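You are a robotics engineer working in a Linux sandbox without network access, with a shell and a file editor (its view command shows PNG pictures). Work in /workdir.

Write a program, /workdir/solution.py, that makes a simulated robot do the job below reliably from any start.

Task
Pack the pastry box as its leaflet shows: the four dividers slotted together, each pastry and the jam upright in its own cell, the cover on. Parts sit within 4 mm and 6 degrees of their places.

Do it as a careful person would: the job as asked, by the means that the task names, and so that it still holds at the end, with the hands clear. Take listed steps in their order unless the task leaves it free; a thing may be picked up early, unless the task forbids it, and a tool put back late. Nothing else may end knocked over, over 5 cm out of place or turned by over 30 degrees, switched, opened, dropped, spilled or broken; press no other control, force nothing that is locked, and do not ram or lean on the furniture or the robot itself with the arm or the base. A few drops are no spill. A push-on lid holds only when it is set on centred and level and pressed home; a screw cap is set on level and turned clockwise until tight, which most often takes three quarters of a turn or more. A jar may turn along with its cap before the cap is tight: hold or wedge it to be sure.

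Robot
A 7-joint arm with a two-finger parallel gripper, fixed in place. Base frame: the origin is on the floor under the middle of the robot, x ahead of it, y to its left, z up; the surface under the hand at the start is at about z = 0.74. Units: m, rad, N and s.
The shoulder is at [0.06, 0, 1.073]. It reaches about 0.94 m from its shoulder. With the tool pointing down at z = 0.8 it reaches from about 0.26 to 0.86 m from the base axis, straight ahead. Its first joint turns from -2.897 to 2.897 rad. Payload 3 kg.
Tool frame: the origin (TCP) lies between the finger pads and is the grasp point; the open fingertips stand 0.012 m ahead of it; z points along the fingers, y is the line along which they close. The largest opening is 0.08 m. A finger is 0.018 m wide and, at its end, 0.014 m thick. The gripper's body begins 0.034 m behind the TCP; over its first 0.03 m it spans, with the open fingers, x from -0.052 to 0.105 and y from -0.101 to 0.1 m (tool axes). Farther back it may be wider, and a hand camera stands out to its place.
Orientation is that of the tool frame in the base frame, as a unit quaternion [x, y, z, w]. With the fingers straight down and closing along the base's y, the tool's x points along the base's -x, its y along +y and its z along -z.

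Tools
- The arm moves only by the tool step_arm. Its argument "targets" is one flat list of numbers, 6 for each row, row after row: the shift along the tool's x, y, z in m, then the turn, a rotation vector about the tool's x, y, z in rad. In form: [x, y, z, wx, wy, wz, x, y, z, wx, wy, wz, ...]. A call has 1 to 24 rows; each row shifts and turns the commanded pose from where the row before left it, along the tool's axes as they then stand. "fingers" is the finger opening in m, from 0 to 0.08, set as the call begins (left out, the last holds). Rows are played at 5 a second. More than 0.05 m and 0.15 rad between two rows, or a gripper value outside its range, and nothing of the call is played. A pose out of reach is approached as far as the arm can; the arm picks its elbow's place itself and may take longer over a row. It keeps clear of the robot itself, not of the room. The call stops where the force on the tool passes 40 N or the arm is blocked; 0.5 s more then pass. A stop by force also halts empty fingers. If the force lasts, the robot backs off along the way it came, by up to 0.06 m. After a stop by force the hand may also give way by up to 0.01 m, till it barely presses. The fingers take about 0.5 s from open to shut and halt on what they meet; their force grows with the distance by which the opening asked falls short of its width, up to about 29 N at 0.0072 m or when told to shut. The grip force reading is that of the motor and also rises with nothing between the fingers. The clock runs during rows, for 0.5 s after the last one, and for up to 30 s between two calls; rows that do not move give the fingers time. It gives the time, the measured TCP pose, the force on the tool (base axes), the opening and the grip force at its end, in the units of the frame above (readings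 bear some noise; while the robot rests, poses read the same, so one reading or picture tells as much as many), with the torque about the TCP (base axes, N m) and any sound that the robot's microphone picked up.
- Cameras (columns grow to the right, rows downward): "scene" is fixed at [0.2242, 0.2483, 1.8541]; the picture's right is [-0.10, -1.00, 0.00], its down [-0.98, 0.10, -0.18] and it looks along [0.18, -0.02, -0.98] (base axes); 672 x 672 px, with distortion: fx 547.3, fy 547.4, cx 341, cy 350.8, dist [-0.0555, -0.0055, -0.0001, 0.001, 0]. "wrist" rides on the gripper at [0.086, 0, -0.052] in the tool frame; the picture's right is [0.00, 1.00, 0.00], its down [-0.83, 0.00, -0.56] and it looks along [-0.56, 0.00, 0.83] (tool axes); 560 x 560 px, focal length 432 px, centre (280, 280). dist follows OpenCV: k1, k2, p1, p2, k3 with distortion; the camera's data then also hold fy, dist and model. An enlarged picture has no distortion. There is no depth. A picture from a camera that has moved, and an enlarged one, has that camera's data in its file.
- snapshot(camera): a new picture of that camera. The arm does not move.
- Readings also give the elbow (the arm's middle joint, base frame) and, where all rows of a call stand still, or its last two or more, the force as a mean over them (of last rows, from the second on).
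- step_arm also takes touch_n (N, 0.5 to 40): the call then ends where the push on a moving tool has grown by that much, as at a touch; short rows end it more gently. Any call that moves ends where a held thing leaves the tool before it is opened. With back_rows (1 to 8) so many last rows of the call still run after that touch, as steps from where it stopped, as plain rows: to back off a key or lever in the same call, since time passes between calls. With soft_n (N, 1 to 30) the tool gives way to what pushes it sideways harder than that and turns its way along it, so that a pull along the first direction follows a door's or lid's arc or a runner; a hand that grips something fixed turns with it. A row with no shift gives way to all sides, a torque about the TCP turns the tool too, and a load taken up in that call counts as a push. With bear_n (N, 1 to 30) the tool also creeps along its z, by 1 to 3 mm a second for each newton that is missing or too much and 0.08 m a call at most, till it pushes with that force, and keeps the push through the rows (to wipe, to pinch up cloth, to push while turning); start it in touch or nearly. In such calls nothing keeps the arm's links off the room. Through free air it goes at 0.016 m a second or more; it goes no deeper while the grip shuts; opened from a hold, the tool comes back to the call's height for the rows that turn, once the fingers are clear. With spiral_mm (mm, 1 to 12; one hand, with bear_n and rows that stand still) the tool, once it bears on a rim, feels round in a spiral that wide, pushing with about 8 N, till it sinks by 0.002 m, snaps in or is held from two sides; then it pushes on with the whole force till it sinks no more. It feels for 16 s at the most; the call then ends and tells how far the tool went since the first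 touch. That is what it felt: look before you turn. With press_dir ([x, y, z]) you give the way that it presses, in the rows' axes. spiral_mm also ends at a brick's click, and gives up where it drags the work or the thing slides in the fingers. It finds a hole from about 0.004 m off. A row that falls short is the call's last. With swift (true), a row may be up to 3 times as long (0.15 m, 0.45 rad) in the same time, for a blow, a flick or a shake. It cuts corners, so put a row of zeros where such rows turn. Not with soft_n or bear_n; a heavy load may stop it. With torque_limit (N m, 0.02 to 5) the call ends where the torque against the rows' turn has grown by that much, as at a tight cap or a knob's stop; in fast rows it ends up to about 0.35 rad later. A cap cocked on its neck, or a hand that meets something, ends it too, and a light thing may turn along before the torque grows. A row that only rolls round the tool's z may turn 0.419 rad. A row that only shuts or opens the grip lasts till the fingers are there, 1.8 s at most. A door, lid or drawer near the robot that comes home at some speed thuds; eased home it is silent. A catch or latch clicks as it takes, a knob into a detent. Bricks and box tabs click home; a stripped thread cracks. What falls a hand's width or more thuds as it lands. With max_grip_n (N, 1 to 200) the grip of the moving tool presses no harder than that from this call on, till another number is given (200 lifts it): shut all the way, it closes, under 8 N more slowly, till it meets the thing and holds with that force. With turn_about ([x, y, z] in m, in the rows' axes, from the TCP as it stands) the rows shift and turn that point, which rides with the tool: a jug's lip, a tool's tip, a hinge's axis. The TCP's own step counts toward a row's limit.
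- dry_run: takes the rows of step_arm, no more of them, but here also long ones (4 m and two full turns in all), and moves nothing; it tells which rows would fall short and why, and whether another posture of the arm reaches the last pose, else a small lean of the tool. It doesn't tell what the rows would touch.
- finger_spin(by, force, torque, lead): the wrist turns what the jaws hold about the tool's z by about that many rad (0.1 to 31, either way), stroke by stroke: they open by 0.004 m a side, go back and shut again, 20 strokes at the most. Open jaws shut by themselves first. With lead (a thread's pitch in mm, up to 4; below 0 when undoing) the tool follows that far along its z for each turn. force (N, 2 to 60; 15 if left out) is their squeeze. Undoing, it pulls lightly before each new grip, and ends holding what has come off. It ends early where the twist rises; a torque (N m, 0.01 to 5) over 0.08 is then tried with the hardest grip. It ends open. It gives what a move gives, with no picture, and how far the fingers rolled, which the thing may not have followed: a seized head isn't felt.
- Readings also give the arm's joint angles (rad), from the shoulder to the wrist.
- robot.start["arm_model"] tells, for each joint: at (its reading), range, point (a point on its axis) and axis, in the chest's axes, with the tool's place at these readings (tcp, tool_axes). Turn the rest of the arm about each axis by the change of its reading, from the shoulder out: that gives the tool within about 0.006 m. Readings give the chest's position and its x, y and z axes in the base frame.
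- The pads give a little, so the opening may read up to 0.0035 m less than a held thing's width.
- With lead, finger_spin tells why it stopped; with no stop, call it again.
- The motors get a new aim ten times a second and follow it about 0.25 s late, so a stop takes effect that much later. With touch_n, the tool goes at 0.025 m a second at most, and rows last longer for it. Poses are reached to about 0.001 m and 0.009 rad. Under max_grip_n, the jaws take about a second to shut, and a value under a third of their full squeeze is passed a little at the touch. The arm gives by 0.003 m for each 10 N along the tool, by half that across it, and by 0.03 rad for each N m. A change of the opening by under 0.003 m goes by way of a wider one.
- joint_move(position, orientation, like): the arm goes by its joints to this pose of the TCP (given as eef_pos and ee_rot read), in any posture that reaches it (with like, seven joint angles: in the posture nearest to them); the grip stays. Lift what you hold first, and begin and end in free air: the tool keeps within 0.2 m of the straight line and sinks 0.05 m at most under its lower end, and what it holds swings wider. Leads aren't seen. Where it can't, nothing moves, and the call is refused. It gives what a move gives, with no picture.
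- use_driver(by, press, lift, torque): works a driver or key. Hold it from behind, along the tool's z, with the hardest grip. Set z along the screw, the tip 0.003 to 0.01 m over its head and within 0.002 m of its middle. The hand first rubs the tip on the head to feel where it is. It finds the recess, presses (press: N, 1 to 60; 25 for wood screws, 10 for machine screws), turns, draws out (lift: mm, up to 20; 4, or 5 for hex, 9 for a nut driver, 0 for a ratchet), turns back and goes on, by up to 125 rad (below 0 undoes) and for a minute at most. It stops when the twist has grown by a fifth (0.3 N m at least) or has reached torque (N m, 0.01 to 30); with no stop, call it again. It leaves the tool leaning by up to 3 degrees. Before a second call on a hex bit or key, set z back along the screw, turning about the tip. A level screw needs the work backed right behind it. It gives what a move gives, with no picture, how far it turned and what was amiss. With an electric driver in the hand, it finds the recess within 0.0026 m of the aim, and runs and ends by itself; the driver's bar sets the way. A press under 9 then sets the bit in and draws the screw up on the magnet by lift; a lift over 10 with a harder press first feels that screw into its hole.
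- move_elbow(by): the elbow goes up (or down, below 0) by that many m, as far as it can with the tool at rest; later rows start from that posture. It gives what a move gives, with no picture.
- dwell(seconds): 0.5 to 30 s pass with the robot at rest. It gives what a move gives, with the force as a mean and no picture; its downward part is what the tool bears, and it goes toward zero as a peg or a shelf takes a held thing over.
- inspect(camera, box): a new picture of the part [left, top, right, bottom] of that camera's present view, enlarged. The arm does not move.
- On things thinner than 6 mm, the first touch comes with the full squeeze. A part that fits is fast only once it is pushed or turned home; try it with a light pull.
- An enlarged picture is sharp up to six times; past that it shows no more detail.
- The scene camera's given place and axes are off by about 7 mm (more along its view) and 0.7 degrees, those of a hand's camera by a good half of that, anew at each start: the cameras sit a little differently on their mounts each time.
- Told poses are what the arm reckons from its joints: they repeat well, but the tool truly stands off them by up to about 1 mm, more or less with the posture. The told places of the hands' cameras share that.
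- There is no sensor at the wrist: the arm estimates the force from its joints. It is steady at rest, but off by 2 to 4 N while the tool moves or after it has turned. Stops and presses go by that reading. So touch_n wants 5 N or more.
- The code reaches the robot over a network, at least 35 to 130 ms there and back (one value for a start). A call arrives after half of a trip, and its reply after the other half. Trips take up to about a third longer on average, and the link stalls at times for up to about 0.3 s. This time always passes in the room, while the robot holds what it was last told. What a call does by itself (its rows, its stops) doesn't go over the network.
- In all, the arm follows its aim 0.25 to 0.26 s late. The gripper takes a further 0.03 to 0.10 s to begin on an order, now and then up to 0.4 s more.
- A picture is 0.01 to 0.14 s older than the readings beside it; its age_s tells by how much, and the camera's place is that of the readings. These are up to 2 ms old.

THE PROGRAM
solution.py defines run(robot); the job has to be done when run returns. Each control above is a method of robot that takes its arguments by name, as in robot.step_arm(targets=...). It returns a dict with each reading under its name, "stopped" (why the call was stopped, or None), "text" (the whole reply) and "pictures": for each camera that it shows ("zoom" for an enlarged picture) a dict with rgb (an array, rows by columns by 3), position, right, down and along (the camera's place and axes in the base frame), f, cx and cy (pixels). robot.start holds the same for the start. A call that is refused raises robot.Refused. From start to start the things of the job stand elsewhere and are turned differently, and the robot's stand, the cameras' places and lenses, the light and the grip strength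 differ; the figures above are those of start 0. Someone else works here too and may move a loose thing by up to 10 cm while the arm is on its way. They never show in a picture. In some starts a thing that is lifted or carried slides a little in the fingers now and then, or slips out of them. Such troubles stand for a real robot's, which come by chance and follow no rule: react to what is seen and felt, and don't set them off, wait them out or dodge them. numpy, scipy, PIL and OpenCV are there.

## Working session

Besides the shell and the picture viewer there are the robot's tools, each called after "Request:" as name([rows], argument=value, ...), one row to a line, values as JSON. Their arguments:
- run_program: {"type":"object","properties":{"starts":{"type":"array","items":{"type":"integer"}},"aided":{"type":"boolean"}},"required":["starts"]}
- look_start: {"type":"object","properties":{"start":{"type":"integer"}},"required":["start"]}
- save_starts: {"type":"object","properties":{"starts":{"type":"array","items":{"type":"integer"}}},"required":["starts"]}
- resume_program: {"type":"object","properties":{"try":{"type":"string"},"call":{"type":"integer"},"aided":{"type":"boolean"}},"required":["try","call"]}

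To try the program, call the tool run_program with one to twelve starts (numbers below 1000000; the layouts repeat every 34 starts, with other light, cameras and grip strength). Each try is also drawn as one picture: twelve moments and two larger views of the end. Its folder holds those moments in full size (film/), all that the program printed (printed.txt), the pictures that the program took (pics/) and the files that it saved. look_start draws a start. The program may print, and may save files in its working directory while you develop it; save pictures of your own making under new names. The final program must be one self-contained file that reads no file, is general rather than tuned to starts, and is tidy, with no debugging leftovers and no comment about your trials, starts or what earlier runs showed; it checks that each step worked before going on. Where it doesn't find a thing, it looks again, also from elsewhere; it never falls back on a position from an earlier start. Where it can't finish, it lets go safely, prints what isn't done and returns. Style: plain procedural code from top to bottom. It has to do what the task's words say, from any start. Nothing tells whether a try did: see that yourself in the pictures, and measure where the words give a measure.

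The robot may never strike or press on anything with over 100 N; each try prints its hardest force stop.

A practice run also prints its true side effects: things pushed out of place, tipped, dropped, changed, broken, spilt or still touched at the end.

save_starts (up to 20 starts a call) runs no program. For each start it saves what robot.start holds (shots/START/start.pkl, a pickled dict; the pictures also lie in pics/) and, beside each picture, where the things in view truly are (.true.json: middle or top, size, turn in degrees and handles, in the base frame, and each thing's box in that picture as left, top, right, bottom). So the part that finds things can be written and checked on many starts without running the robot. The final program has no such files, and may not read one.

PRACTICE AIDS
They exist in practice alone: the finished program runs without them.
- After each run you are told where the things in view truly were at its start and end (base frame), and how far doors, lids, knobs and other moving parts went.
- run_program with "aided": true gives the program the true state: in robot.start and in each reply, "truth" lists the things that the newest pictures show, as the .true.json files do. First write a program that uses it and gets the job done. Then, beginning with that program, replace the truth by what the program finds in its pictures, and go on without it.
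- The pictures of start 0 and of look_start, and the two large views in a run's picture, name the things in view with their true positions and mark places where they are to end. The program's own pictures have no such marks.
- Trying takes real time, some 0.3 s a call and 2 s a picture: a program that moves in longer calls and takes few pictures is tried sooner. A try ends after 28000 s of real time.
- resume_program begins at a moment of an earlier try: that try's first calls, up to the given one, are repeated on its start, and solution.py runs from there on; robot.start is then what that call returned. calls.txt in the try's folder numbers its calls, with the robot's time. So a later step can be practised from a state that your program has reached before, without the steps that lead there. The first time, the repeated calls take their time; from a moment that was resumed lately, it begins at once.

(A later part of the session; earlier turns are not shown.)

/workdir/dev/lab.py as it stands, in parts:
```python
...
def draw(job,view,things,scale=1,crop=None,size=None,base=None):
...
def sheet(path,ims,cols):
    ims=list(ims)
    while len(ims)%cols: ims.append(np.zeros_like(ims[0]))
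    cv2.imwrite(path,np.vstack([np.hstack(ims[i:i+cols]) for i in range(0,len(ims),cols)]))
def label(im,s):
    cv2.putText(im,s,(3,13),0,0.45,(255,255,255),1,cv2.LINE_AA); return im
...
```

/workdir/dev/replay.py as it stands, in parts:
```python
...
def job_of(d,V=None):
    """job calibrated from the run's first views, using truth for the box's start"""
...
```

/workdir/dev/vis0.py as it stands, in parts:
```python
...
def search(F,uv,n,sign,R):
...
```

Request:
run_program(starts=[0,3,4,7,8,10,17,23], aided=true)

```text
start 0: the program ran to its end; ended at 1389 s after 623 calls; force stops 0; side effects: none; picture: runs/020_start0/film.png
truly, at the start (base frame, m): pastry box middle [0.475, 0.412, 0.752], turned -45.0 degrees; long divider middle [0.289, 0.581, 0.752], turned -45.0 degrees; short divider middle [0.336, 0.619, 0.752], turned -45.0 degrees; long divider middle [0.315, 0.598, 0.752], turned -45.0 degrees; short divider middle [0.357, 0.64, 0.752], turned -45.0 degrees; mini chocolate roll middle [0.48, 0.045, 0.755], turned 37.0 degrees; mini cinnamon swirl middle [0.385, 0.275, 0.755], turned 16.0 degrees; mini croissant middle [0.34, 0.211, 0.756], turned -3.0 degrees; mini brioche middle [0.834, 0.157, 0.759], turned 75.0 degrees; mini jam pot middle [0.677, -0.013, 0.761], turned -83.0 degrees; mini brioche middle [0.595, 0.1, 0.761], turned 8.0 degrees; mini croissant middle [0.594, 0.218, 0.757], turned -6.0 degrees; mini cinnamon swirl middle [0.54, -0.026, 0.755], turned -25.0 degrees; mini chocolate roll middle [0.776, 0.207, 0.755], turned -155.0 degrees; box cover middle [0.15, 0.5, 0.779], turned 154.0 degrees; pastry pan middle [0.617, 0.14, 0.753], turned -45.0 degrees
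truly, at the end (base frame, m): pastry box middle [0.475, 0.413, 0.752], turned -45.0 degrees; long divider middle [0.456, 0.395, 0.753], turned -46.0 degrees; short divider middle [0.497, 0.391, 0.753], turned 45.0 degrees; long divider middle [0.494, 0.432, 0.753], turned -46.0 degrees; short divider middle [0.453, 0.435, 0.753], turned -135.0 degrees; mini chocolate roll middle [0.625, 0.184, 0.756], turned -29.0 degrees; mini cinnamon swirl middle [0.513, 0.451, 0.758], turned -29.0 degrees; mini croissant middle [0.34, 0.211, 0.756], turned -3.0 degrees; mini brioche middle [0.52, 0.369, 0.762], turned 60.0 degrees; mini jam pot middle [0.475, 0.413, 0.764], turned -128.0 degrees; mini brioche middle [0.431, 0.457, 0.762], turned 53.0 degrees; mini croissant middle [0.469, 0.494, 0.759], turned -45.0 degrees; mini chocolate roll middle [0.558, 0.404, 0.758], turned 133.0 degrees; box cover middle [0.15, 0.5, 0.779], turned 154.0 degrees; pastry pan middle [0.617, 0.14, 0.753], turned -45.0 degrees
Stopped: the chocolate roll did not get into its place
Not in place: chocolate roll, swirl, croissant, cover

start 3: the program ran to its end; ended at 700 s after 372 calls; force stops 0; side effects: none; picture: runs/020_start3/film.png
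truly, at the start (base frame, m): pastry box middle [0.407, 0.383, 0.752], turned -47.0 degrees; long divider middle [0.251, 0.566, 0.75], turned -47.0 degrees; short divider middle [0.336, 0.619, 0.752], turned -45.0 degrees; long divider middle [0.315, 0.598, 0.752], turned -45.0 degrees; short divider middle [0.357, 0.64, 0.752], turned -45.0 degrees; mini chocolate roll middle [0.67, -0.015, 0.755], turned 105.0 degrees; mini cinnamon swirl middle [0.565, 0.318, 0.755], turned -7.0 degrees; mini croissant middle [0.821, 0.286, 0.756], turned 143.0 degrees; mini brioche middle [0.719, 0.165, 0.761], turned -118.0 degrees; mini jam pot middle [0.593, 0.226, 0.762], turned 102.0 degrees; mini brioche middle [0.768, 0.061, 0.759], turned -112.0 degrees; mini croissant middle [0.587, -0.056, 0.756], turned -86.0 degrees; mini cinnamon swirl middle [0.377, 0.189, 0.755], turned -75.0 degrees; mini chocolate roll middle [0.53, 0.456, 0.755], turned 28.0 degrees; box cover middle [0.153, 0.483, 0.779], turned -37.0 degrees; feed shelf middle [0.03, 0.638, 0.75], turned 45.0 degrees
truly, at the end (base frame, m): pastry box middle [0.407, 0.382, 0.752], turned -47.0 degrees; long divider middle [0.387, 0.364, 0.753], turned -47.0 degrees; short divider middle [0.385, 0.405, 0.753], turned 43.0 degrees; long divider middle [0.426, 0.4, 0.753], turned -47.0 degrees; mini chocolate roll middle [0.489, 0.37, 0.758], turned 132.0 degrees; mini cinnamon swirl middle [0.445, 0.419, 0.758], turned 7.0 degrees; mini croissant middle [0.821, 0.286, 0.756], turned 143.0 degrees; mini brioche middle [0.363, 0.428, 0.762], turned -76.0 degrees; mini jam pot middle [0.407, 0.382, 0.764], turned 39.0 degrees; mini brioche middle [0.45, 0.335, 0.762], turned -69.0 degrees; mini croissant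 middle [0.403, 0.464, 0.759], turned -48.0 degrees; mini chocolate roll middle [0.589, 0.387, 0.755], turned -6.0 degrees; box cover middle [0.153, 0.483, 0.779], turned -37.0 degrees; leaflet middle [0.67, 0.544, 0.873], turned -44.0 degrees; crank handle middle [0.162, 0.75, 0.75], turned 45.0 degrees; pastry pan middle [0.615, 0.141, 0.753], turned -45.0 degrees
Stopped: the chocolate roll did not get into its place
Not in place: chocolate roll, swirl, croissant, cover

start 4: the program ran to its end; ended at 873 s after 484 calls; force stops 0; side effects: none; picture: runs/020_start4/film.png
truly, at the start (base frame, m): pastry box middle [0.239, 0.438, 0.752], turned 72.0 degrees; long divider middle [0.114, 0.719, 0.75], turned -43.0 degrees; short divider middle [0.194, 0.76, 0.752], turned -45.0 degrees; long divider middle [0.173, 0.739, 0.752], turned -45.0 degrees; short divider middle [0.216, 0.781, 0.752], turned -45.0 degrees; mini chocolate roll middle [0.291, 0.21, 0.755], turned 177.0 degrees; mini cinnamon swirl middle [0.358, 0.281, 0.756], turned -4.0 degrees; mini croissant middle [0.507, 0.112, 0.756], turned -36.0 degrees; mini brioche middle [0.392, 0.136, 0.759], turned 162.0 degrees; mini jam pot middle [0.662, 0.388, 0.761], turned -171.0 degrees; mini brioche middle [0.437, 0.076, 0.759], turned 140.0 degrees; mini croissant middle [0.523, 0.373, 0.757], turned -62.0 degrees; mini cinnamon swirl middle [0.507, 0.257, 0.756], turned -177.0 degrees; mini chocolate roll middle [0.479, 0.488, 0.755], turned 53.0 degrees; box cover middle [-0.021, 0.663, 0.779], turned 46.0 degrees; pastry pan middle [0.475, 0.281, 0.753], turned -45.0 degrees
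truly, at the end (base frame, m): pastry box middle [0.238, 0.439, 0.752], turned 71.0 degrees; long divider middle [0.262, 0.43, 0.753], turned -109.0 degrees; short divider middle [0.227, 0.41, 0.753], turned -21.0 degrees; long divider middle [0.212, 0.449, 0.753], turned -109.0 degrees; short divider middle [0.247, 0.469, 0.753], turned -20.0 degrees; mini chocolate roll middle [0.291, 0.21, 0.755], turned 177.0 degrees; mini cinnamon swirl middle [0.358, 0.281, 0.756], turned -4.0 degrees; mini croissant middle [0.164, 0.407, 0.759], turned 89.0 degrees; mini brioche middle [0.392, 0.136, 0.759], turned 162.0 degrees; mini jam pot middle [0.662, 0.388, 0.761], turned -171.0 degrees; mini brioche middle [0.437, 0.076, 0.759], turned 140.0 degrees; mini croissant middle [0.084, 0.496, 0.756], turned 76.0 degrees; mini cinnamon swirl middle [0.507, 0.257, 0.756], turned -177.0 degrees; mini chocolate roll middle [0.479, 0.488, 0.755], turned 53.0 degrees; box cover middle [-0.021, 0.663, 0.779], turned 46.0 degrees; feed shelf middle [-0.112, 0.779, 0.75], turned 45.0 degrees
Stopped: the croissant did not get into its place
Not in place: croissant, swirl, chocolate roll, brioche, jam, brioche, chocolate roll, swirl, croissant, cover

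start 7: the program ran to its end; ended at 729 s after 414 calls; force stops 0; side effects: none; picture: runs/020_start7/film.png
truly, at the start (base frame, m): pastry box middle [0.401, 0.339, 0.752], turned -129.0 degrees; long divider middle [0.293, 0.647, 0.752], turned -45.0 degrees; short divider middle [0.336, 0.689, 0.752], turned -45.0 degrees; long divider middle [0.315, 0.668, 0.752], turned -45.0 degrees; short divider middle [0.357, 0.711, 0.752], turned -45.0 degrees; mini chocolate roll middle [0.436, 0.167, 0.755], turned 87.0 degrees; mini cinnamon swirl middle [0.404, 0.548, 0.755], turned -147.0 degrees; mini croissant middle [0.741, 0.303, 0.756], turned 101.0 degrees; mini brioche middle [0.622, 0.123, 0.761], turned 96.0 degrees; mini jam pot middle [0.685, 0.076, 0.761], turned -26.0 degrees; mini brioche middle [0.579, 0.42, 0.759], turned 36.0 degrees; mini croissant middle [0.563, 0.031, 0.756], turned 114.0 degrees; mini cinnamon swirl middle [0.683, 0.167, 0.756], turned 134.0 degrees; mini chocolate roll middle [0.507, 0.496, 0.755], turned 151.0 degrees; box cover middle [0.186, 0.524, 0.779], turned -90.0 degrees; pastry pan middle [0.617, 0.211, 0.753], turned -45.0 degrees
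truly, at the end (base frame, m): pastry box middle [0.399, 0.341, 0.752], turned -128.0 degrees; box cover middle [0.4, 0.341, 0.782], turned -128.0 degrees; pastry pan middle [0.613, 0.208, 0.753], turned -45.0 degrees; leaflet middle [0.659, 0.626, 0.873], turned -54.0 degrees
The box is packed.

start 8: the program ran to its end; ended at 778 s after 413 calls; force stops 0; side effects: none; picture: runs/020_start8/film.png
truly, at the start (base frame, m): pastry box middle [0.417, 0.25, 0.752], turned 129.0 degrees; long divider middle [0.33, 0.49, 0.75], turned -44.0 degrees; short divider middle [0.371, 0.583, 0.752], turned -45.0 degrees; long divider middle [0.35, 0.562, 0.752], turned -45.0 degrees; short divider middle [0.392, 0.605, 0.752], turned -45.0 degrees; mini chocolate roll middle [0.617, -0.095, 0.755], turned 55.0 degrees; mini cinnamon swirl middle [0.538, 0.347, 0.755], turned 155.0 degrees; mini croissant middle [0.504, 0.494, 0.756], turned 128.0 degrees; mini brioche middle [0.648, 0.095, 0.761], turned -139.0 degrees; mini jam pot middle [0.754, 0.13, 0.762], turned -38.0 degrees; mini brioche middle [0.517, -0.012, 0.759], turned 137.0 degrees; mini croissant middle [0.857, 0.244, 0.756], turned -34.0 degrees; mini cinnamon swirl middle [0.85, 0.071, 0.755], turned 82.0 degrees; mini chocolate roll middle [0.643, 0.212, 0.757], turned 171.0 degrees; box cover middle [0.219, 0.45, 0.779], turned -45.0 degrees; pastry pan middle [0.652, 0.105, 0.753], turned -45.0 degrees
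truly, at the end (base frame, m): pastry box middle [0.415, 0.248, 0.752], turned 129.0 degrees; box cover middle [0.415, 0.248, 0.782], turned 129.0 degrees; pastry pan middle [0.652, 0.105, 0.753], turned -45.0 degrees; leaflet middle [0.714, 0.503, 0.873], turned -41.0 degrees
The box is packed.

start 10: the program ran to its end; ended at 530 s after 261 calls; force stops 0; side effects: none; picture: runs/020_start10/film.png
truly, at the start (base frame, m): pastry box middle [0.322, 0.485, 0.752], turned 58.0 degrees; long divider middle [0.152, 0.718, 0.752], turned -45.0 degrees; short divider middle [0.194, 0.76, 0.752], turned -45.0 degrees; long divider middle [0.318, 0.725, 0.75], turned -43.0 degrees; short divider middle [0.216, 0.781, 0.752], turned -45.0 degrees; mini chocolate roll middle [0.535, 0.143, 0.755], turned 52.0 degrees; mini cinnamon swirl middle [0.449, 0.306, 0.756], turned -103.0 degrees; mini croissant middle [0.593, 0.28, 0.757], turned 86.0 degrees; mini brioche middle [0.165, 0.418, 0.759], turned 125.0 degrees; mini jam pot middle [0.209, 0.322, 0.761], turned -79.0 degrees; mini brioche middle [0.374, 0.146, 0.759], turned -11.0 degrees; mini croissant middle [0.39, 0.252, 0.757], turned 161.0 degrees; mini cinnamon swirl middle [0.724, 0.397, 0.755], turned 75.0 degrees; mini chocolate roll middle [0.677, 0.457, 0.755], turned 170.0 degrees; box cover middle [0.062, 0.576, 0.779], turned -165.0 degrees
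truly, at the end (base frame, m): pastry box middle [0.319, 0.485, 0.752], turned 58.0 degrees; long divider middle [0.297, 0.5, 0.753], turned -122.0 degrees; short divider middle [0.336, 0.512, 0.753], turned -34.0 degrees; long divider middle [0.341, 0.471, 0.753], turned -122.0 degrees; short divider middle [0.302, 0.458, 0.753], turned -33.0 degrees; mini chocolate roll middle [0.338, 0.534, 0.766], turned 36.0 degrees; mini cinnamon swirl middle [0.274, 0.513, 0.758], turned -106.0 degrees; mini croissant middle [0.592, 0.28, 0.757], turned 86.0 degrees; mini brioche middle [0.165, 0.418, 0.759], turned 125.0 degrees; mini jam pot middle [0.209, 0.322, 0.761], turned -79.0 degrees; mini brioche middle [0.374, 0.146, 0.759], turned -11.0 degrees; mini croissant middle [0.241, 0.459, 0.759], turned 58.0 degrees; mini cinnamon swirl middle [0.724, 0.397, 0.755], turned 75.0 degrees; mini chocolate roll middle [0.402, 0.499, 0.765], turned -110.0 degrees; box cover middle [0.062, 0.576, 0.779], turned -165.0 degrees; leaflet middle [0.486, 0.734, 0.873], turned -46.0 degrees
  avg = a.mean(axis, **keepdims_kw)
  ret = um.true_divide(
  c = cov(x, y, rowvar, dtype=dtype)
  c *= np.true_divide(1, fact)
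  c *= np.true_divide(1, fact)
Stopped: the chocolate roll did not get into its place
Not in place: chocolate roll, brioche, jam, brioche, chocolate roll, swirl, croissant, cover

start 17: the program ran to its end; ended at 652 s after 367 calls; force stops 0; side effects: none; picture: runs/020_start17/film.png
truly, at the start (base frame, m): pastry box middle [0.57, 0.477, 0.752], turned -20.0 degrees; long divider middle [0.4, 0.682, 0.752], turned -45.0 degrees; short divider middle [0.442, 0.725, 0.752], turned -45.0 degrees; long divider middle [0.421, 0.704, 0.752], turned -45.0 degrees; short divider middle [0.463, 0.746, 0.752], turned -45.0 degrees; mini chocolate roll middle [0.618, 0.243, 0.757], turned -38.0 degrees; mini cinnamon swirl middle [0.433, 0.372, 0.755], turned 36.0 degrees; mini croissant middle [0.725, 0.351, 0.757], turned -41.0 degrees; mini brioche middle [0.713, 0.249, 0.761], turned -35.0 degrees; mini jam pot middle [0.698, 0.045, 0.761], turned 113.0 degrees; mini brioche middle [0.615, 0.118, 0.759], turned 114.0 degrees; mini croissant middle [0.869, 0.337, 0.756], turned 40.0 degrees; mini cinnamon swirl middle [0.818, 0.138, 0.755], turned -157.0 degrees; mini chocolate roll middle [0.513, 0.232, 0.755], turned 31.0 degrees; box cover middle [0.274, 0.591, 0.779], turned 115.0 degrees; pastry pan middle [0.723, 0.246, 0.753], turned -45.0 degrees
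truly, at the end (base frame, m): pastry box middle [0.571, 0.478, 0.752], turned -20.0 degrees; box cover middle [0.572, 0.478, 0.782], turned -20.0 degrees; leaflet middle [0.833, 0.586, 0.873], turned -44.0 degrees; pastry pan middle [0.723, 0.246, 0.753], turned -45.0 degrees
The box is packed.

start 23: the program ran to its end; ended at 1421 s after 715 calls; force stops 0; side effects: none; picture: runs/020_start23/film.png
truly, at the start (base frame, m): pastry box middle [0.396, 0.359, 0.752], turned -146.0 degrees; long divider middle [0.271, 0.623, 0.742], turned -40.0 degrees; short divider middle [0.371, 0.654, 0.752], turned -45.0 degrees; long divider middle [0.315, 0.667, 0.752], turned -48.0 degrees; short divider middle [0.392, 0.675, 0.752], turned -45.0 degrees; mini chocolate roll middle [0.617, -0.021, 0.755], turned -22.0 degrees; mini cinnamon swirl middle [0.601, 0.226, 0.756], turned -54.0 degrees; mini croissant middle [0.449, 0.146, 0.756], turned 93.0 degrees; mini brioche middle [0.673, 0.421, 0.759], turned -2.0 degrees; mini jam pot middle [0.709, 0.121, 0.762], turned 156.0 degrees; mini brioche middle [0.742, 0.302, 0.759], turned -60.0 degrees; mini croissant middle [0.537, 0.166, 0.757], turned -51.0 degrees; mini cinnamon swirl middle [0.539, 0.449, 0.755], turned -139.0 degrees; mini chocolate roll middle [0.88, 0.258, 0.755], turned 174.0 degrees; box cover middle [0.171, 0.502, 0.779], turned -45.0 degrees
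truly, at the end (base frame, m): pastry box middle [0.392, 0.343, 0.752], turned -150.0 degrees; long divider middle [0.386, 0.355, 0.744], turned -151.0 degrees; short divider middle [0.423, 0.361, 0.749], turned -71.0 degrees; long divider middle [0.399, 0.33, 0.744], turned 28.0 degrees; short divider middle [0.362, 0.326, 0.747], turned -61.0 degrees; mini chocolate roll middle [0.408, 0.41, 0.763], turned -142.0 degrees; mini cinnamon swirl middle [0.365, 0.39, 0.758], turned -26.0 degrees; mini croissant middle [0.306, 0.358, 0.762], turned -149.0 degrees; mini brioche middle [0.338, 0.31, 0.765], turned 21.0 degrees; mini jam pot middle [0.39, 0.341, 0.767], turned -175.0 degrees; mini brioche middle [0.445, 0.373, 0.768], turned -76.0 degrees; mini croissant middle [0.473, 0.327, 0.759], turned -147.0 degrees; mini cinnamon swirl middle [0.414, 0.296, 0.758], turned -114.0 degrees; mini chocolate roll middle [0.359, 0.265, 0.761], turned 31.0 degrees; box cover middle [0.171, 0.502, 0.779], turned -45.0 degrees; leaflet middle [0.739, 0.618, 0.873], turned -51.0 degrees
Stopped: the chocolate roll did not get into its place
Not in place: swirl, chocolate roll, brioche, jam, brioche, chocolate roll, croissant, cover
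```

```bash
cd /workdir && N=26 W=135 python dev/sum.py 020_start0 020_start3 020_start10
```

```text
== 020_start0 fills 25 8 END real 1299s Stopped: the chocolate roll did not get into its place Not i
   15 found box@[473 407 740] m0.76 s0.95 err[-2 -5 0] -180deg
   15 found cover@[151 496 740] m0.83 s0.82 err[1 -4 0] 0deg
   32 found choco@[480 45 740] m0.90 s1.00 err[-296 -162 0] 10deg
   119 hold SLID short@[498 392 803] m0.80 s0.38 err[0 0 -2] -0deg gap 2.3 CHANGED 2.3 0.4
   184 hold SLID choco@[557 406 793] m0.75 s0.89 err[-1 1 -0] 2deg tilt3 gap 34.4
   261 STOP stopped in row 3: the held thing left the tool; the commanded pose is [0.4793 0.0449 0.8248] [1.5 0.5 0.1] 0.0216
   262 lose choco@[480 45 795] m0.76 s0.89 err[-22 47 55] 7deg tilt153
   262 = pick_up False gap 0.0 (11s)
   270 found choco@[500 -6 771] m0.71 s1.00 err[-0 -1 -0] -2deg tilt153 TUMBLED167
   273 pick_up choco@[500 -6 771] m0.66 s0.99 err[-0 -1 -0] 0deg tilt153 u-0 tip5 across0 lean26 spin2.1 r0.44 cost7.4 gap63 TUMBLED167 PARK[0
   292 hold SLID choco@[571 123 821] m0.46 s0.74 err[-1 1 -2] 7deg tilt130 gap 48.3
   300 lose choco@[570 125 764] m0.61 s0.75 err[0 1 1] 1deg tilt120
   306 found choco@[570 124 764] m0.65 s0.86 err[0 0 -1] 0deg tilt120 TUMBLED116
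   309 pick_up choco@[570 124 764] m0.72 s0.86 err[0 0 -1] -1deg tilt120 u0 tip8 across0 lean34 spin-1.4 r0.53 cost3.4 gap63 TUMBLED116 PARK[0
   330 lose choco@[561 144 753] m0.22 s0.84 err[-24 18 5] -6deg tilt163
   330 = check_laid choco@[561 144 753] m0.22 s0.84 err[-24 18 5] -6deg tilt163 aside
   357 found choco@[601 119 769] m0.66 s1.00 err[37 -284 -4] -76deg TUMBLED158
   361 pick_up choco@[601 119 769] m0.75 s1.00 err[-0 2 -2] -2deg tilt163 u-1 tip5 across135 lean13 spin-0.1 r0.55 cost6.4 gap67 TUMBLED158 PA
   382 lose choco@[610 101 767] m0.12 s1.00 err[12 -12 11] -2deg tilt163
   382 = check_laid choco@[610 101 767] m0.12 s1.00 err[12 -12 11] -2deg tilt163 aside
   388 found choco@[598 123 768] m0.62 s1.00 err[0 2 -2] -1deg tilt163 TUMBLED155
   391 pick_up choco@[598 124 768] m0.73 s1.00 err[1 2 -2] -1deg tilt163 u0 tip10 across0 lean34 spin1.5 r0.55 cost4.8 gap63 TUMBLED155 PARK[0
   400 put_away held
   404 hold SLID choco@[609 103 813] m0.82 s0.36 err[-0 6 -2] -4deg tilt151 gap 47.9 CHANGED 5.1 12.1
   414 lose choco@[609 92 764] m0.64 s0.86 err[0 1 2] 1deg tilt153
   443 found choco@[608 106 770] m0.70 s0.99 err[48 -299 -3] 58deg TUMBLED171
   ... 22 more
   17 found box@[330 484 740] m0.83 s1.00 err[8 -1 0] 0deg
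   17 found cover@[69 579 740] m0.86 s1.00 err[7 3 0] 180deg
   34 = get_bearings missing ['long divider', 'short divider', 'jam'] (110s)
   40 = find_missing ['jam'] (21s)
   54 hold SLID long @[300 498 804] m0.66 s0.42 err[1 -2 0] -0deg gap 2.5
   66 pick_up short@[216 780 752] m0.76 s0.86 err[0 -1 -0] -0deg u-22 tip-1 across90 lean7 spin1.0 r0.78 cost1.6 gap14 PARK[0.239 0.625] t0
   77 hold SLID short@[239 624 803] m0.79 s0.42 err[-0 -1 -1] 0deg gap 2.7 CHANGED 1.6 1.8
   99 hold SLID long @[346 472 802] m0.79 s0.36 err[45 -28 49] -0deg gap 2.2 CHANGED 2.2 0.4
   107 = check_laid long @[343 468 753] m0.86 s0.88 err[42 -32 -0] 0deg misfit 0.30 off [-0.9 0.7 -0.0] 0.2
   117 TRUE long divider now [0.343, 0.469, 0.753] -122.0 0 nearest old 52 mm
   122 hold SLID short@[306 455 805] m0.77 s0.37 err[2 -2 -1] -0deg gap 2.5 CHANGED 2.5 3.7
   150 hold SLID short@[337 510 804] m0.73 s0.38 err[1 -2 -1] 0deg tilt179 gap 2.2
   173 hold SLID crois@[241 459 795] m0.72 s0.89 err[-0 -0 -1] -0deg tilt1 gap 36.2
   214 STOP stopped in row 17: the held thing left the tool; the commanded pose is [0.3556 0.5231 0.8234] [-3.5 1.9 -1.6] 0.025
   215 lose choco@[355 523 794] m0.76 s0.89 err[-47 23 45] -27deg tilt116
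   221 found choco@[230 334 781] m0.74 s0.74 err[-186 -168 10] -19deg tilt116 TUMBLED114
   221 = find_missing ['jam'] (20s)
   225 pick_up choco@[535 142 740] m0.90 s0.88 err[-0 -1 0] -2deg u0 tip20 across0 lean0 spin-1.0 r0.50 cost0.0 gap63 PARK[0.474 0.222] t0
   236 hold SLID choco@[474 222 795] m0.82 s0.80 err[-1 -1 0] -1deg tilt3 gap 46.0
   254 STOP stopped in row 12: the held thing left the tool; the commanded pose is [0.3538 0.5156 0.8234] [0.1 -0.4 -1.1] 0.024
   254 TRUE pastry box now [0.319, 0.485, 0.752] 58.0 0 nearest old 3 mm
   255 lose choco@[354 515 794] m0.72 s0.89 err[16 -19 44] 21deg tilt139
   261 found choco@[350 531 773] m0.68 s1.00 err[-0 2 -1] -3deg tilt139 TUMBLED121
   261 = find_missing ['jam'] (23s)
   261 = side_step False
   261 TRUTH ? 'types.SimpleNamespace' object has no attribute 'last'
== 020_start3 fills 25 00 END real 779s Stopped: the chocolate roll did not get into its place Not i
   164 TRUE mini cinnamon swirl now [0.514, 0.284, 0.755] -6.0 0 nearest old 61 mm
   165 lose swirl@[565 319 740] m0.09 s1.00 err[51 35 -0]
   165 = pick_up False gap 79.9
   187 hold SLID swirl@[445 418 794] m0.86 s0.83 err[-1 -0 -2] tilt5 gap 40.1 CHANGED 1.9 7.1
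   207 STOP stopped in row 9: the held thing left the tool; the commanded pose is [0.5071 0.4086 0.8243] [1.4 0.0 -0.2] 0.0252
   208 lose choco@[507 408 795] m0.77 s0.88 err[-32 -49 55] 19deg tilt163
   214 found choco@[534 449 767] m0.70 s1.00 err[1 2 1] -0deg tilt163 TUMBLED133
   217 pick_up choco@[670 -15 740] m0.81 s1.00 err[-0 0 0] -0deg u0 tip20 across0 lean14 spin0.3 r0.61 cost1.2 gap63 PARK[0.612 0.095] t0
   247 hold SLID choco@[485 373 794] m0.77 s0.88 err[-2 2 -0] 1deg tilt2 gap 34.7 CHANGED 2.2 3.2
   325 pick_up choco@[534 450 767] m0.79 s1.00 err[0 3 1] 0deg tilt163 u0 tip6 across180 lean14 spin0.2 r0.66 cost5.4 gap63 TUMBLED133 PARK[0.
   334 put_away held
   344 lose choco@[587 374 763] m0.69 s0.84 err[-0 2 3] -1deg tilt163
   350 found choco@[589 388 768] m0.74 s1.00 err[-0 1 -3] -1deg tilt163 TUMBLED177
   372 = side_step False (14s)
   372 = side_step False (10s)
   372 = side_step False (9s)
   372 = side_step False (11s)
   372 = side_step False (10s)
   372 = side_step False (11s)
   372 = side_step False (13s)
   372 = side_step False (11s)
   372 = side_step False (10s)
   372 TRUTH ? 'types.SimpleNamespace' object has no attribute 'last'
```

```bash
cd /workdir && cat > dev/slips.py <<'EOF'
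import glob,re,sys,collections
S=collections.defaultdict(lambda:[0,0,0,[]])
for d in sorted(sum([glob.glob('/workdir/runs/%s*/debug.txt'%a) for a in sys.argv[1:]],[])):
    cur=None
    for l in open(d):
        m=re.search(r'  pick_up (\w+)[ ]?@.* tip(\S+) across(\S+)',l)
        if m:
            ac=int(m.group(3))%180; cur=(m.group(1),'tumbled' if 'TUMBLED' in l else 'tip%s'%m.group(2)+(' ac%d'%ac if m.group(1) in('choco','crois') else '')); new=1; slid=0
        if not cur: continue
        if ('= pick_up True' in l or 'left the tool' in l) and new: S[cur][0]+=1; new=0
        if 'left the tool' in l: S[cur][2]+=1; S[cur][3].append(d.split('/')[-2].replace('_start','.')); cur=None
        elif 'CHANGED' in l and not slid and float(l.split('CHANGED')[1].split()[0])>1.8: S[cur][1]+=1; slid=1
for k in sorted(S): print(k,'n %d slid %d out %d'%tuple(S[k][:3]),' '.join(S[k][3]))
EOF
python dev/slips.py 012 013 014 015 020; N=14 W=135 python dev/sum.py 020_start4 020_start7 020_start8 020_start17 | grep -v "SLID \(long\|short\|cover\)\|found box\|found cover"
```

```text
('brioc', 'tip27') n 39 slid 1 out 1 015.1
('choco', 'tip17 ac90') n 22 slid 1 out 7 015.6 015.9 020.0 020.10 020.10 020.3 020.8
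('choco', 'tip20 ac0') n 20 slid 3 out 3 012.2 015.5 015.5
('choco', 'tumbled') n 12 slid 2 out 0 
('cover', 'tip55') n 8 slid 0 out 0 
('crois', 'tip14 ac60') n 1 slid 0 out 0 
('crois', 'tip14 ac70') n 2 slid 0 out 0 
('crois', 'tip16 ac90') n 41 slid 12 out 1 015.5
('crois', 'tip5 ac30') n 1 slid 0 out 1 020.7
('jam', 'tip22') n 21 slid 5 out 0 
('jam', 'tip32') n 2 slid 1 out 0 
('long', 'tip-1') n 29 slid 1 out 0 
('long', 'tip-5') n 4 slid 0 out 0 
('long', 'tumbled') n 1 slid 0 out 0 
('short', 'tip-1') n 12 slid 0 out 0 
('short', 'tip-5') n 23 slid 3 out 0 
('swirl', 'tip21') n 27 slid 9 out 0 
== 020_start17 fills 15 52 END real 591s The box is packed.
   303 pick_up crois@[869 337 740] m0.82 s0.94 err[0 0 0] -0deg u0 tip14 across70 lean34 spin3.1 r0.87 cost4.6 gap55 PARK[0.749 0.270] t0
   367 TRUTH []
== 020_start4 fills 16 73 END real 785s Stopped: the croissant did not get into its place Not in pla
   35 = get_bearings missing ['long divider', 'short divider', 'chocolate roll'] (106s)
   43 = find_missing ['chocolate roll'] (27s)
   154 hold SLID crois@[168 397 795] m0.54 s0.87 err[-1 -0 2] 3deg tilt31 gap 35.1
   162 lose crois@[175 404 743] m0.59 s0.87 err[1 8 -7] -2deg tilt34
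   162 = check_laid crois@[175 404 743] m0.59 s0.87 err[1 8 -7] -2deg tilt34 aside
   168 found crois@[295 206 757] m0.70 s1.00 err[107 -184 -14] -67deg tilt34 TUMBLED107
   168 = find_missing ['chocolate roll'] (48s)
   175 pick_up crois@[523 372 741] m0.77 s0.99 err[-0 -1 0] 0deg u0 tip16 across90 lean14 spin1.4 r0.59 cost2.2 gap53 PARK[0.501 0.345] t0
   181 TRUE mini croissant now [0.467, 0.301, 0.757] -62.0 0 nearest old 91 mm
   184 = pick_up False gap 52.8 (13s)
   188 lose crois@[523 372 741] m0.10 s0.99 err[56 71 0] 1deg
   ... 45 more
== 020_start7 fills 18 29 END real 669s The box is packed.
   104 TRUE pastry box now [0.399, 0.341, 0.752] -128.0 0 nearest old 3 mm
   135 pick_up crois@[563 32 740] m0.81 s0.95 err[0 1 0] 1deg u0 tip7 across45 lean0 spin1.2 r0.50 cost2.4 gap60 PARK[0.583 0.201] t0
   137 lose crois@[563 32 740] m0.25 s1.00 err[0 1 0] 1deg
   137 = pick_up False gap 80.1
   143 found crois@[534 39 740] m0.86 s0.98 err[-29 8 0] 3deg
   157 hold SLID crois@[479 358 796] m0.75 s0.84 err[-262 55 56] 131deg gap 36.4
   258 hold SLID brioc@[360 291 796] m0.65 s0.70 err[-0 -0 0] gap 17.9
   266 pick_up choco@[436 167 740] m0.90 s0.97 err[0 0 1] -1deg u0 tip20 across0 lean14 spin-0.5 r0.41 cost1.6 gap63 PARK[0.583 0.201] t0
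   298 hold SLID choco@[396 423 796] m0.80 s0.73 err[-0 -0 0] -1deg gap 45.9
   326 pick_up crois@[741 304 740] m0.81 s0.82 err[-0 1 0] -1deg u0 tip5 across30 lean0 spin0.3 r0.75 cost3.0 gap66 PARK[0.627 0.252] t0
   332 TRUE mini croissant now [0.744, 0.298, 0.756] 94.0 2 nearest old 6 mm
   335 STOP stopped in row 3: the held thing left the tool; the commanded pose is [0.7421 0.3033 0.7949] [-0.7 1.4 1.4] 0.0344
   335 TRUE pastry pan now [0.613, 0.208, 0.753] -45.0 0 nearest old 5 mm
   ... 5 more
== 020_start8 fills 17 78 END real 699s The box is packed.
   129 TRUE pastry box now [0.415, 0.248, 0.752] 129.0 0 nearest old 3 mm
   138 pick_up crois@[857 243 740] m0.80 s0.97 err[-0 -1 -0] 1deg u0 tip16 across90 lean18 spin2.2 r0.83 cost2.2 gap53 PARK[0.647 0.344] t0
   294 STOP stopped in row 3: the held thing left the tool; the commanded pose is [0.6450 0.2121 0.7946] [0.2 -2.2 -1.4] 0.0255
   295 lose choco@[645 213 765] m0.69 s0.85 err[1 0 24] 2deg
   295 = pick_up False gap 0.0 (11s)
   316 hold SLID choco@[495 232 794] m0.77 s0.89 err[-1 0 -0] 1deg tilt2 gap 34.4
   345 pick_up crois@[504 494 740] m0.84 s0.99 err[-0 0 -0] 2deg u0 tip16 across90 lean18 spin-1.7 r0.66 cost1.5 gap53 PARK[0.478 0.457] t0
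   413 TRUTH []
```

```bash
cd /workdir && awk '$1>=300 && $1<=331' runs/020_start0/debug.txt | cut -c1-200 | sed 's/  */ /g'; cat > dev/t30.py <<'EOF'
exec(open('dev/lab.py').read())
d=sys.argv[1]; job,V,T=job_of(d); ims=[]
for k in map(int,sys.argv[3:]):
    k=min(V,key=lambda n:abs(n-k)); v=V[k]
    C=[t for t in v.truth if sys.argv[2] in t['name']]
    c=np.array(max(C,key=lambda t:t['tilt'])['centre']) if C else v.tool[:3,3]
    ims.append(label(draw(job,v,[],crop=(c,.045),size=250),'%d t%s'%(k,max([t['tilt'] for t in C] or [-1]))))
sheet('view/a.png',ims,min(4,len(ims)))
EOF
python dev/t30.py 020_start0 choc 266 270 303 306 309 312 318 322
```

```text
300 543 refit check_laid True choco@[570 125 764] m0.61 s0.75 err[0 1 1] 1deg tilt120 moved 0.3 0.0
300 543 lose choco@[570 125 764] m0.61 s0.75 err[0 1 1] 1deg tilt120
300 543 = check_laid choco@[570 125 764] m0.61 s0.75 err[0 1 1] 1deg tilt120 aside 
300 543 find_missing chocolate roll lost ['chocolate roll']
306 554 refit check_contents True choco@[557 404 743] m0.74 s0.28 err[-1 0 0] 0deg moved 0.7 0.8
306 554 refit check_contents None jam@[475 412 743] m0.00 s0.00 err[-0 0 -0] moved 0.0 0.0
306 554 refit check_contents None brioc@[431 457 743] m0.00 s0.00 err[-0 0 0] moved 0.0 0.0
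306 554 refit check_contents True brioc@[518 371 743] m0.74 s0.94 err[-2 2 0] moved 2.0 0.0
306 554 refit check_contents None swirl@[513 451 743] m0.00 s0.00 err[0 -0 -0] moved 0.0 0.0
306 554 refit check_contents None crois@[468 495 743] m0.00 s0.00 err[-1 1 -0] 1deg moved 0.0 0.0
306 554 found choco@[570 124 764] m0.65 s0.86 err[0 0 -1] 0deg tilt120 TUMBLED116
306 554 = find_missing [] (19s)
306 554 fill 10 chocolate roll ---------- real 554s
306 554 = side_step True (5s)
309 572 = side_step True (7s)
309 572 pick_up choco@[570 124 764] m0.72 s0.86 err[0 0 -1] -1deg tilt120 u0 tip8 across0 lean34 spin-1.4 r0.53 cost3.4 gap63 TUMBLED116 PARK[0.562 0.144] t60
311 580 refit approach True choco@[570 125 764] m0.64 s0.86 err[0 1 -1] 0deg tilt120 moved 0.5 1.1
311 580 refit approach True pan@[616 140 740] m0.80 s0.96 err[-1 -0 -1] -0deg moved 0.1 0.0
317 589 refit take_hold True choco@[570 125 764] m0.78 s0.35 err[1 1 -1] -1deg tilt120 moved 0.9 1.0
318 591 = pick_up True gap 47.3 (12s)
322 597 hold choco@[562 144 809] m0.73 s0.35 err[1 1 -0] -2deg tilt64 gap 47.3 
324 601 = lower True drop 7.6 off [-0.1 0.1 0.6] F [-1.0 -0.4 -0.6] 
327 604 refit check_laid False choco@[561 144 753] m0.20 s0.88 err[-24 18 5] -6deg tilt163 moved 0.0 0.0
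330 609 refit check_laid False choco@[561 144 753] m0.22 s0.84 err[-24 18 5] -6deg tilt163 moved 0.0 0.0
330 609 lose choco@[561 144 753] m0.22 s0.84 err[-24 18 5] -6deg tilt163
330 609 = check_laid choco@[561 144 753] m0.22 s0.84 err[-24 18 5] -6deg tilt163 aside 
330 609 find_missing chocolate roll lost ['chocolate roll']
```

View /workdir/view/a.png

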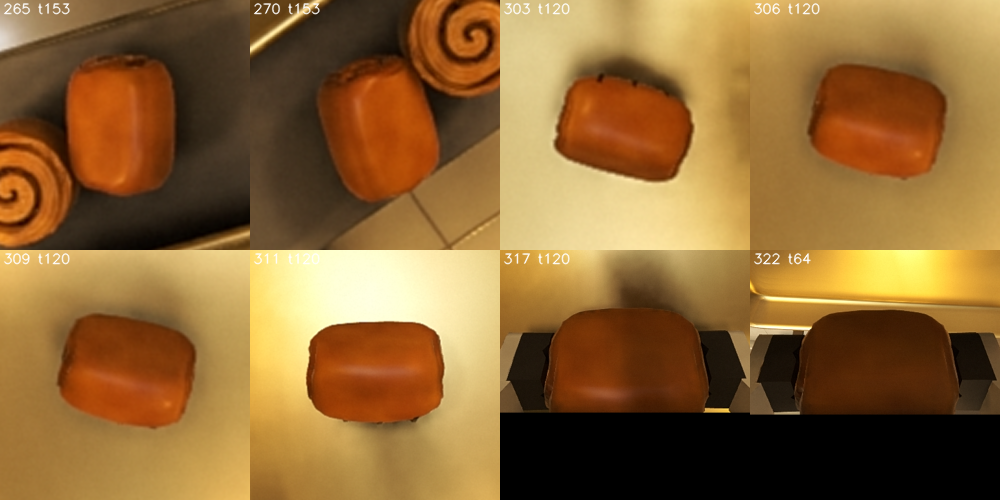

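```bash
cd /workdir && wc -l src/*.py && ls runs | tail -20
```

```text
   92 src/p1_geometry.py
  267 src/p2_models.py
  275 src/p3_vision.py
  237 src/p4_search.py
   72 src/p5_room.py
  253 src/p6_plans.py
  148 src/p7_motion.py
  141 src/p8_scene.py
  370 src/p9_job.py
 1855 total
015_start6
015_start9
016_start125
016_start23
016_start57
016_start91
017_start23
017_start57
017_start91
018_start2
018_start36
019_start1
020_start0
020_start10
020_start17
020_start23
020_start3
020_start4
020_start7
020_start8
```

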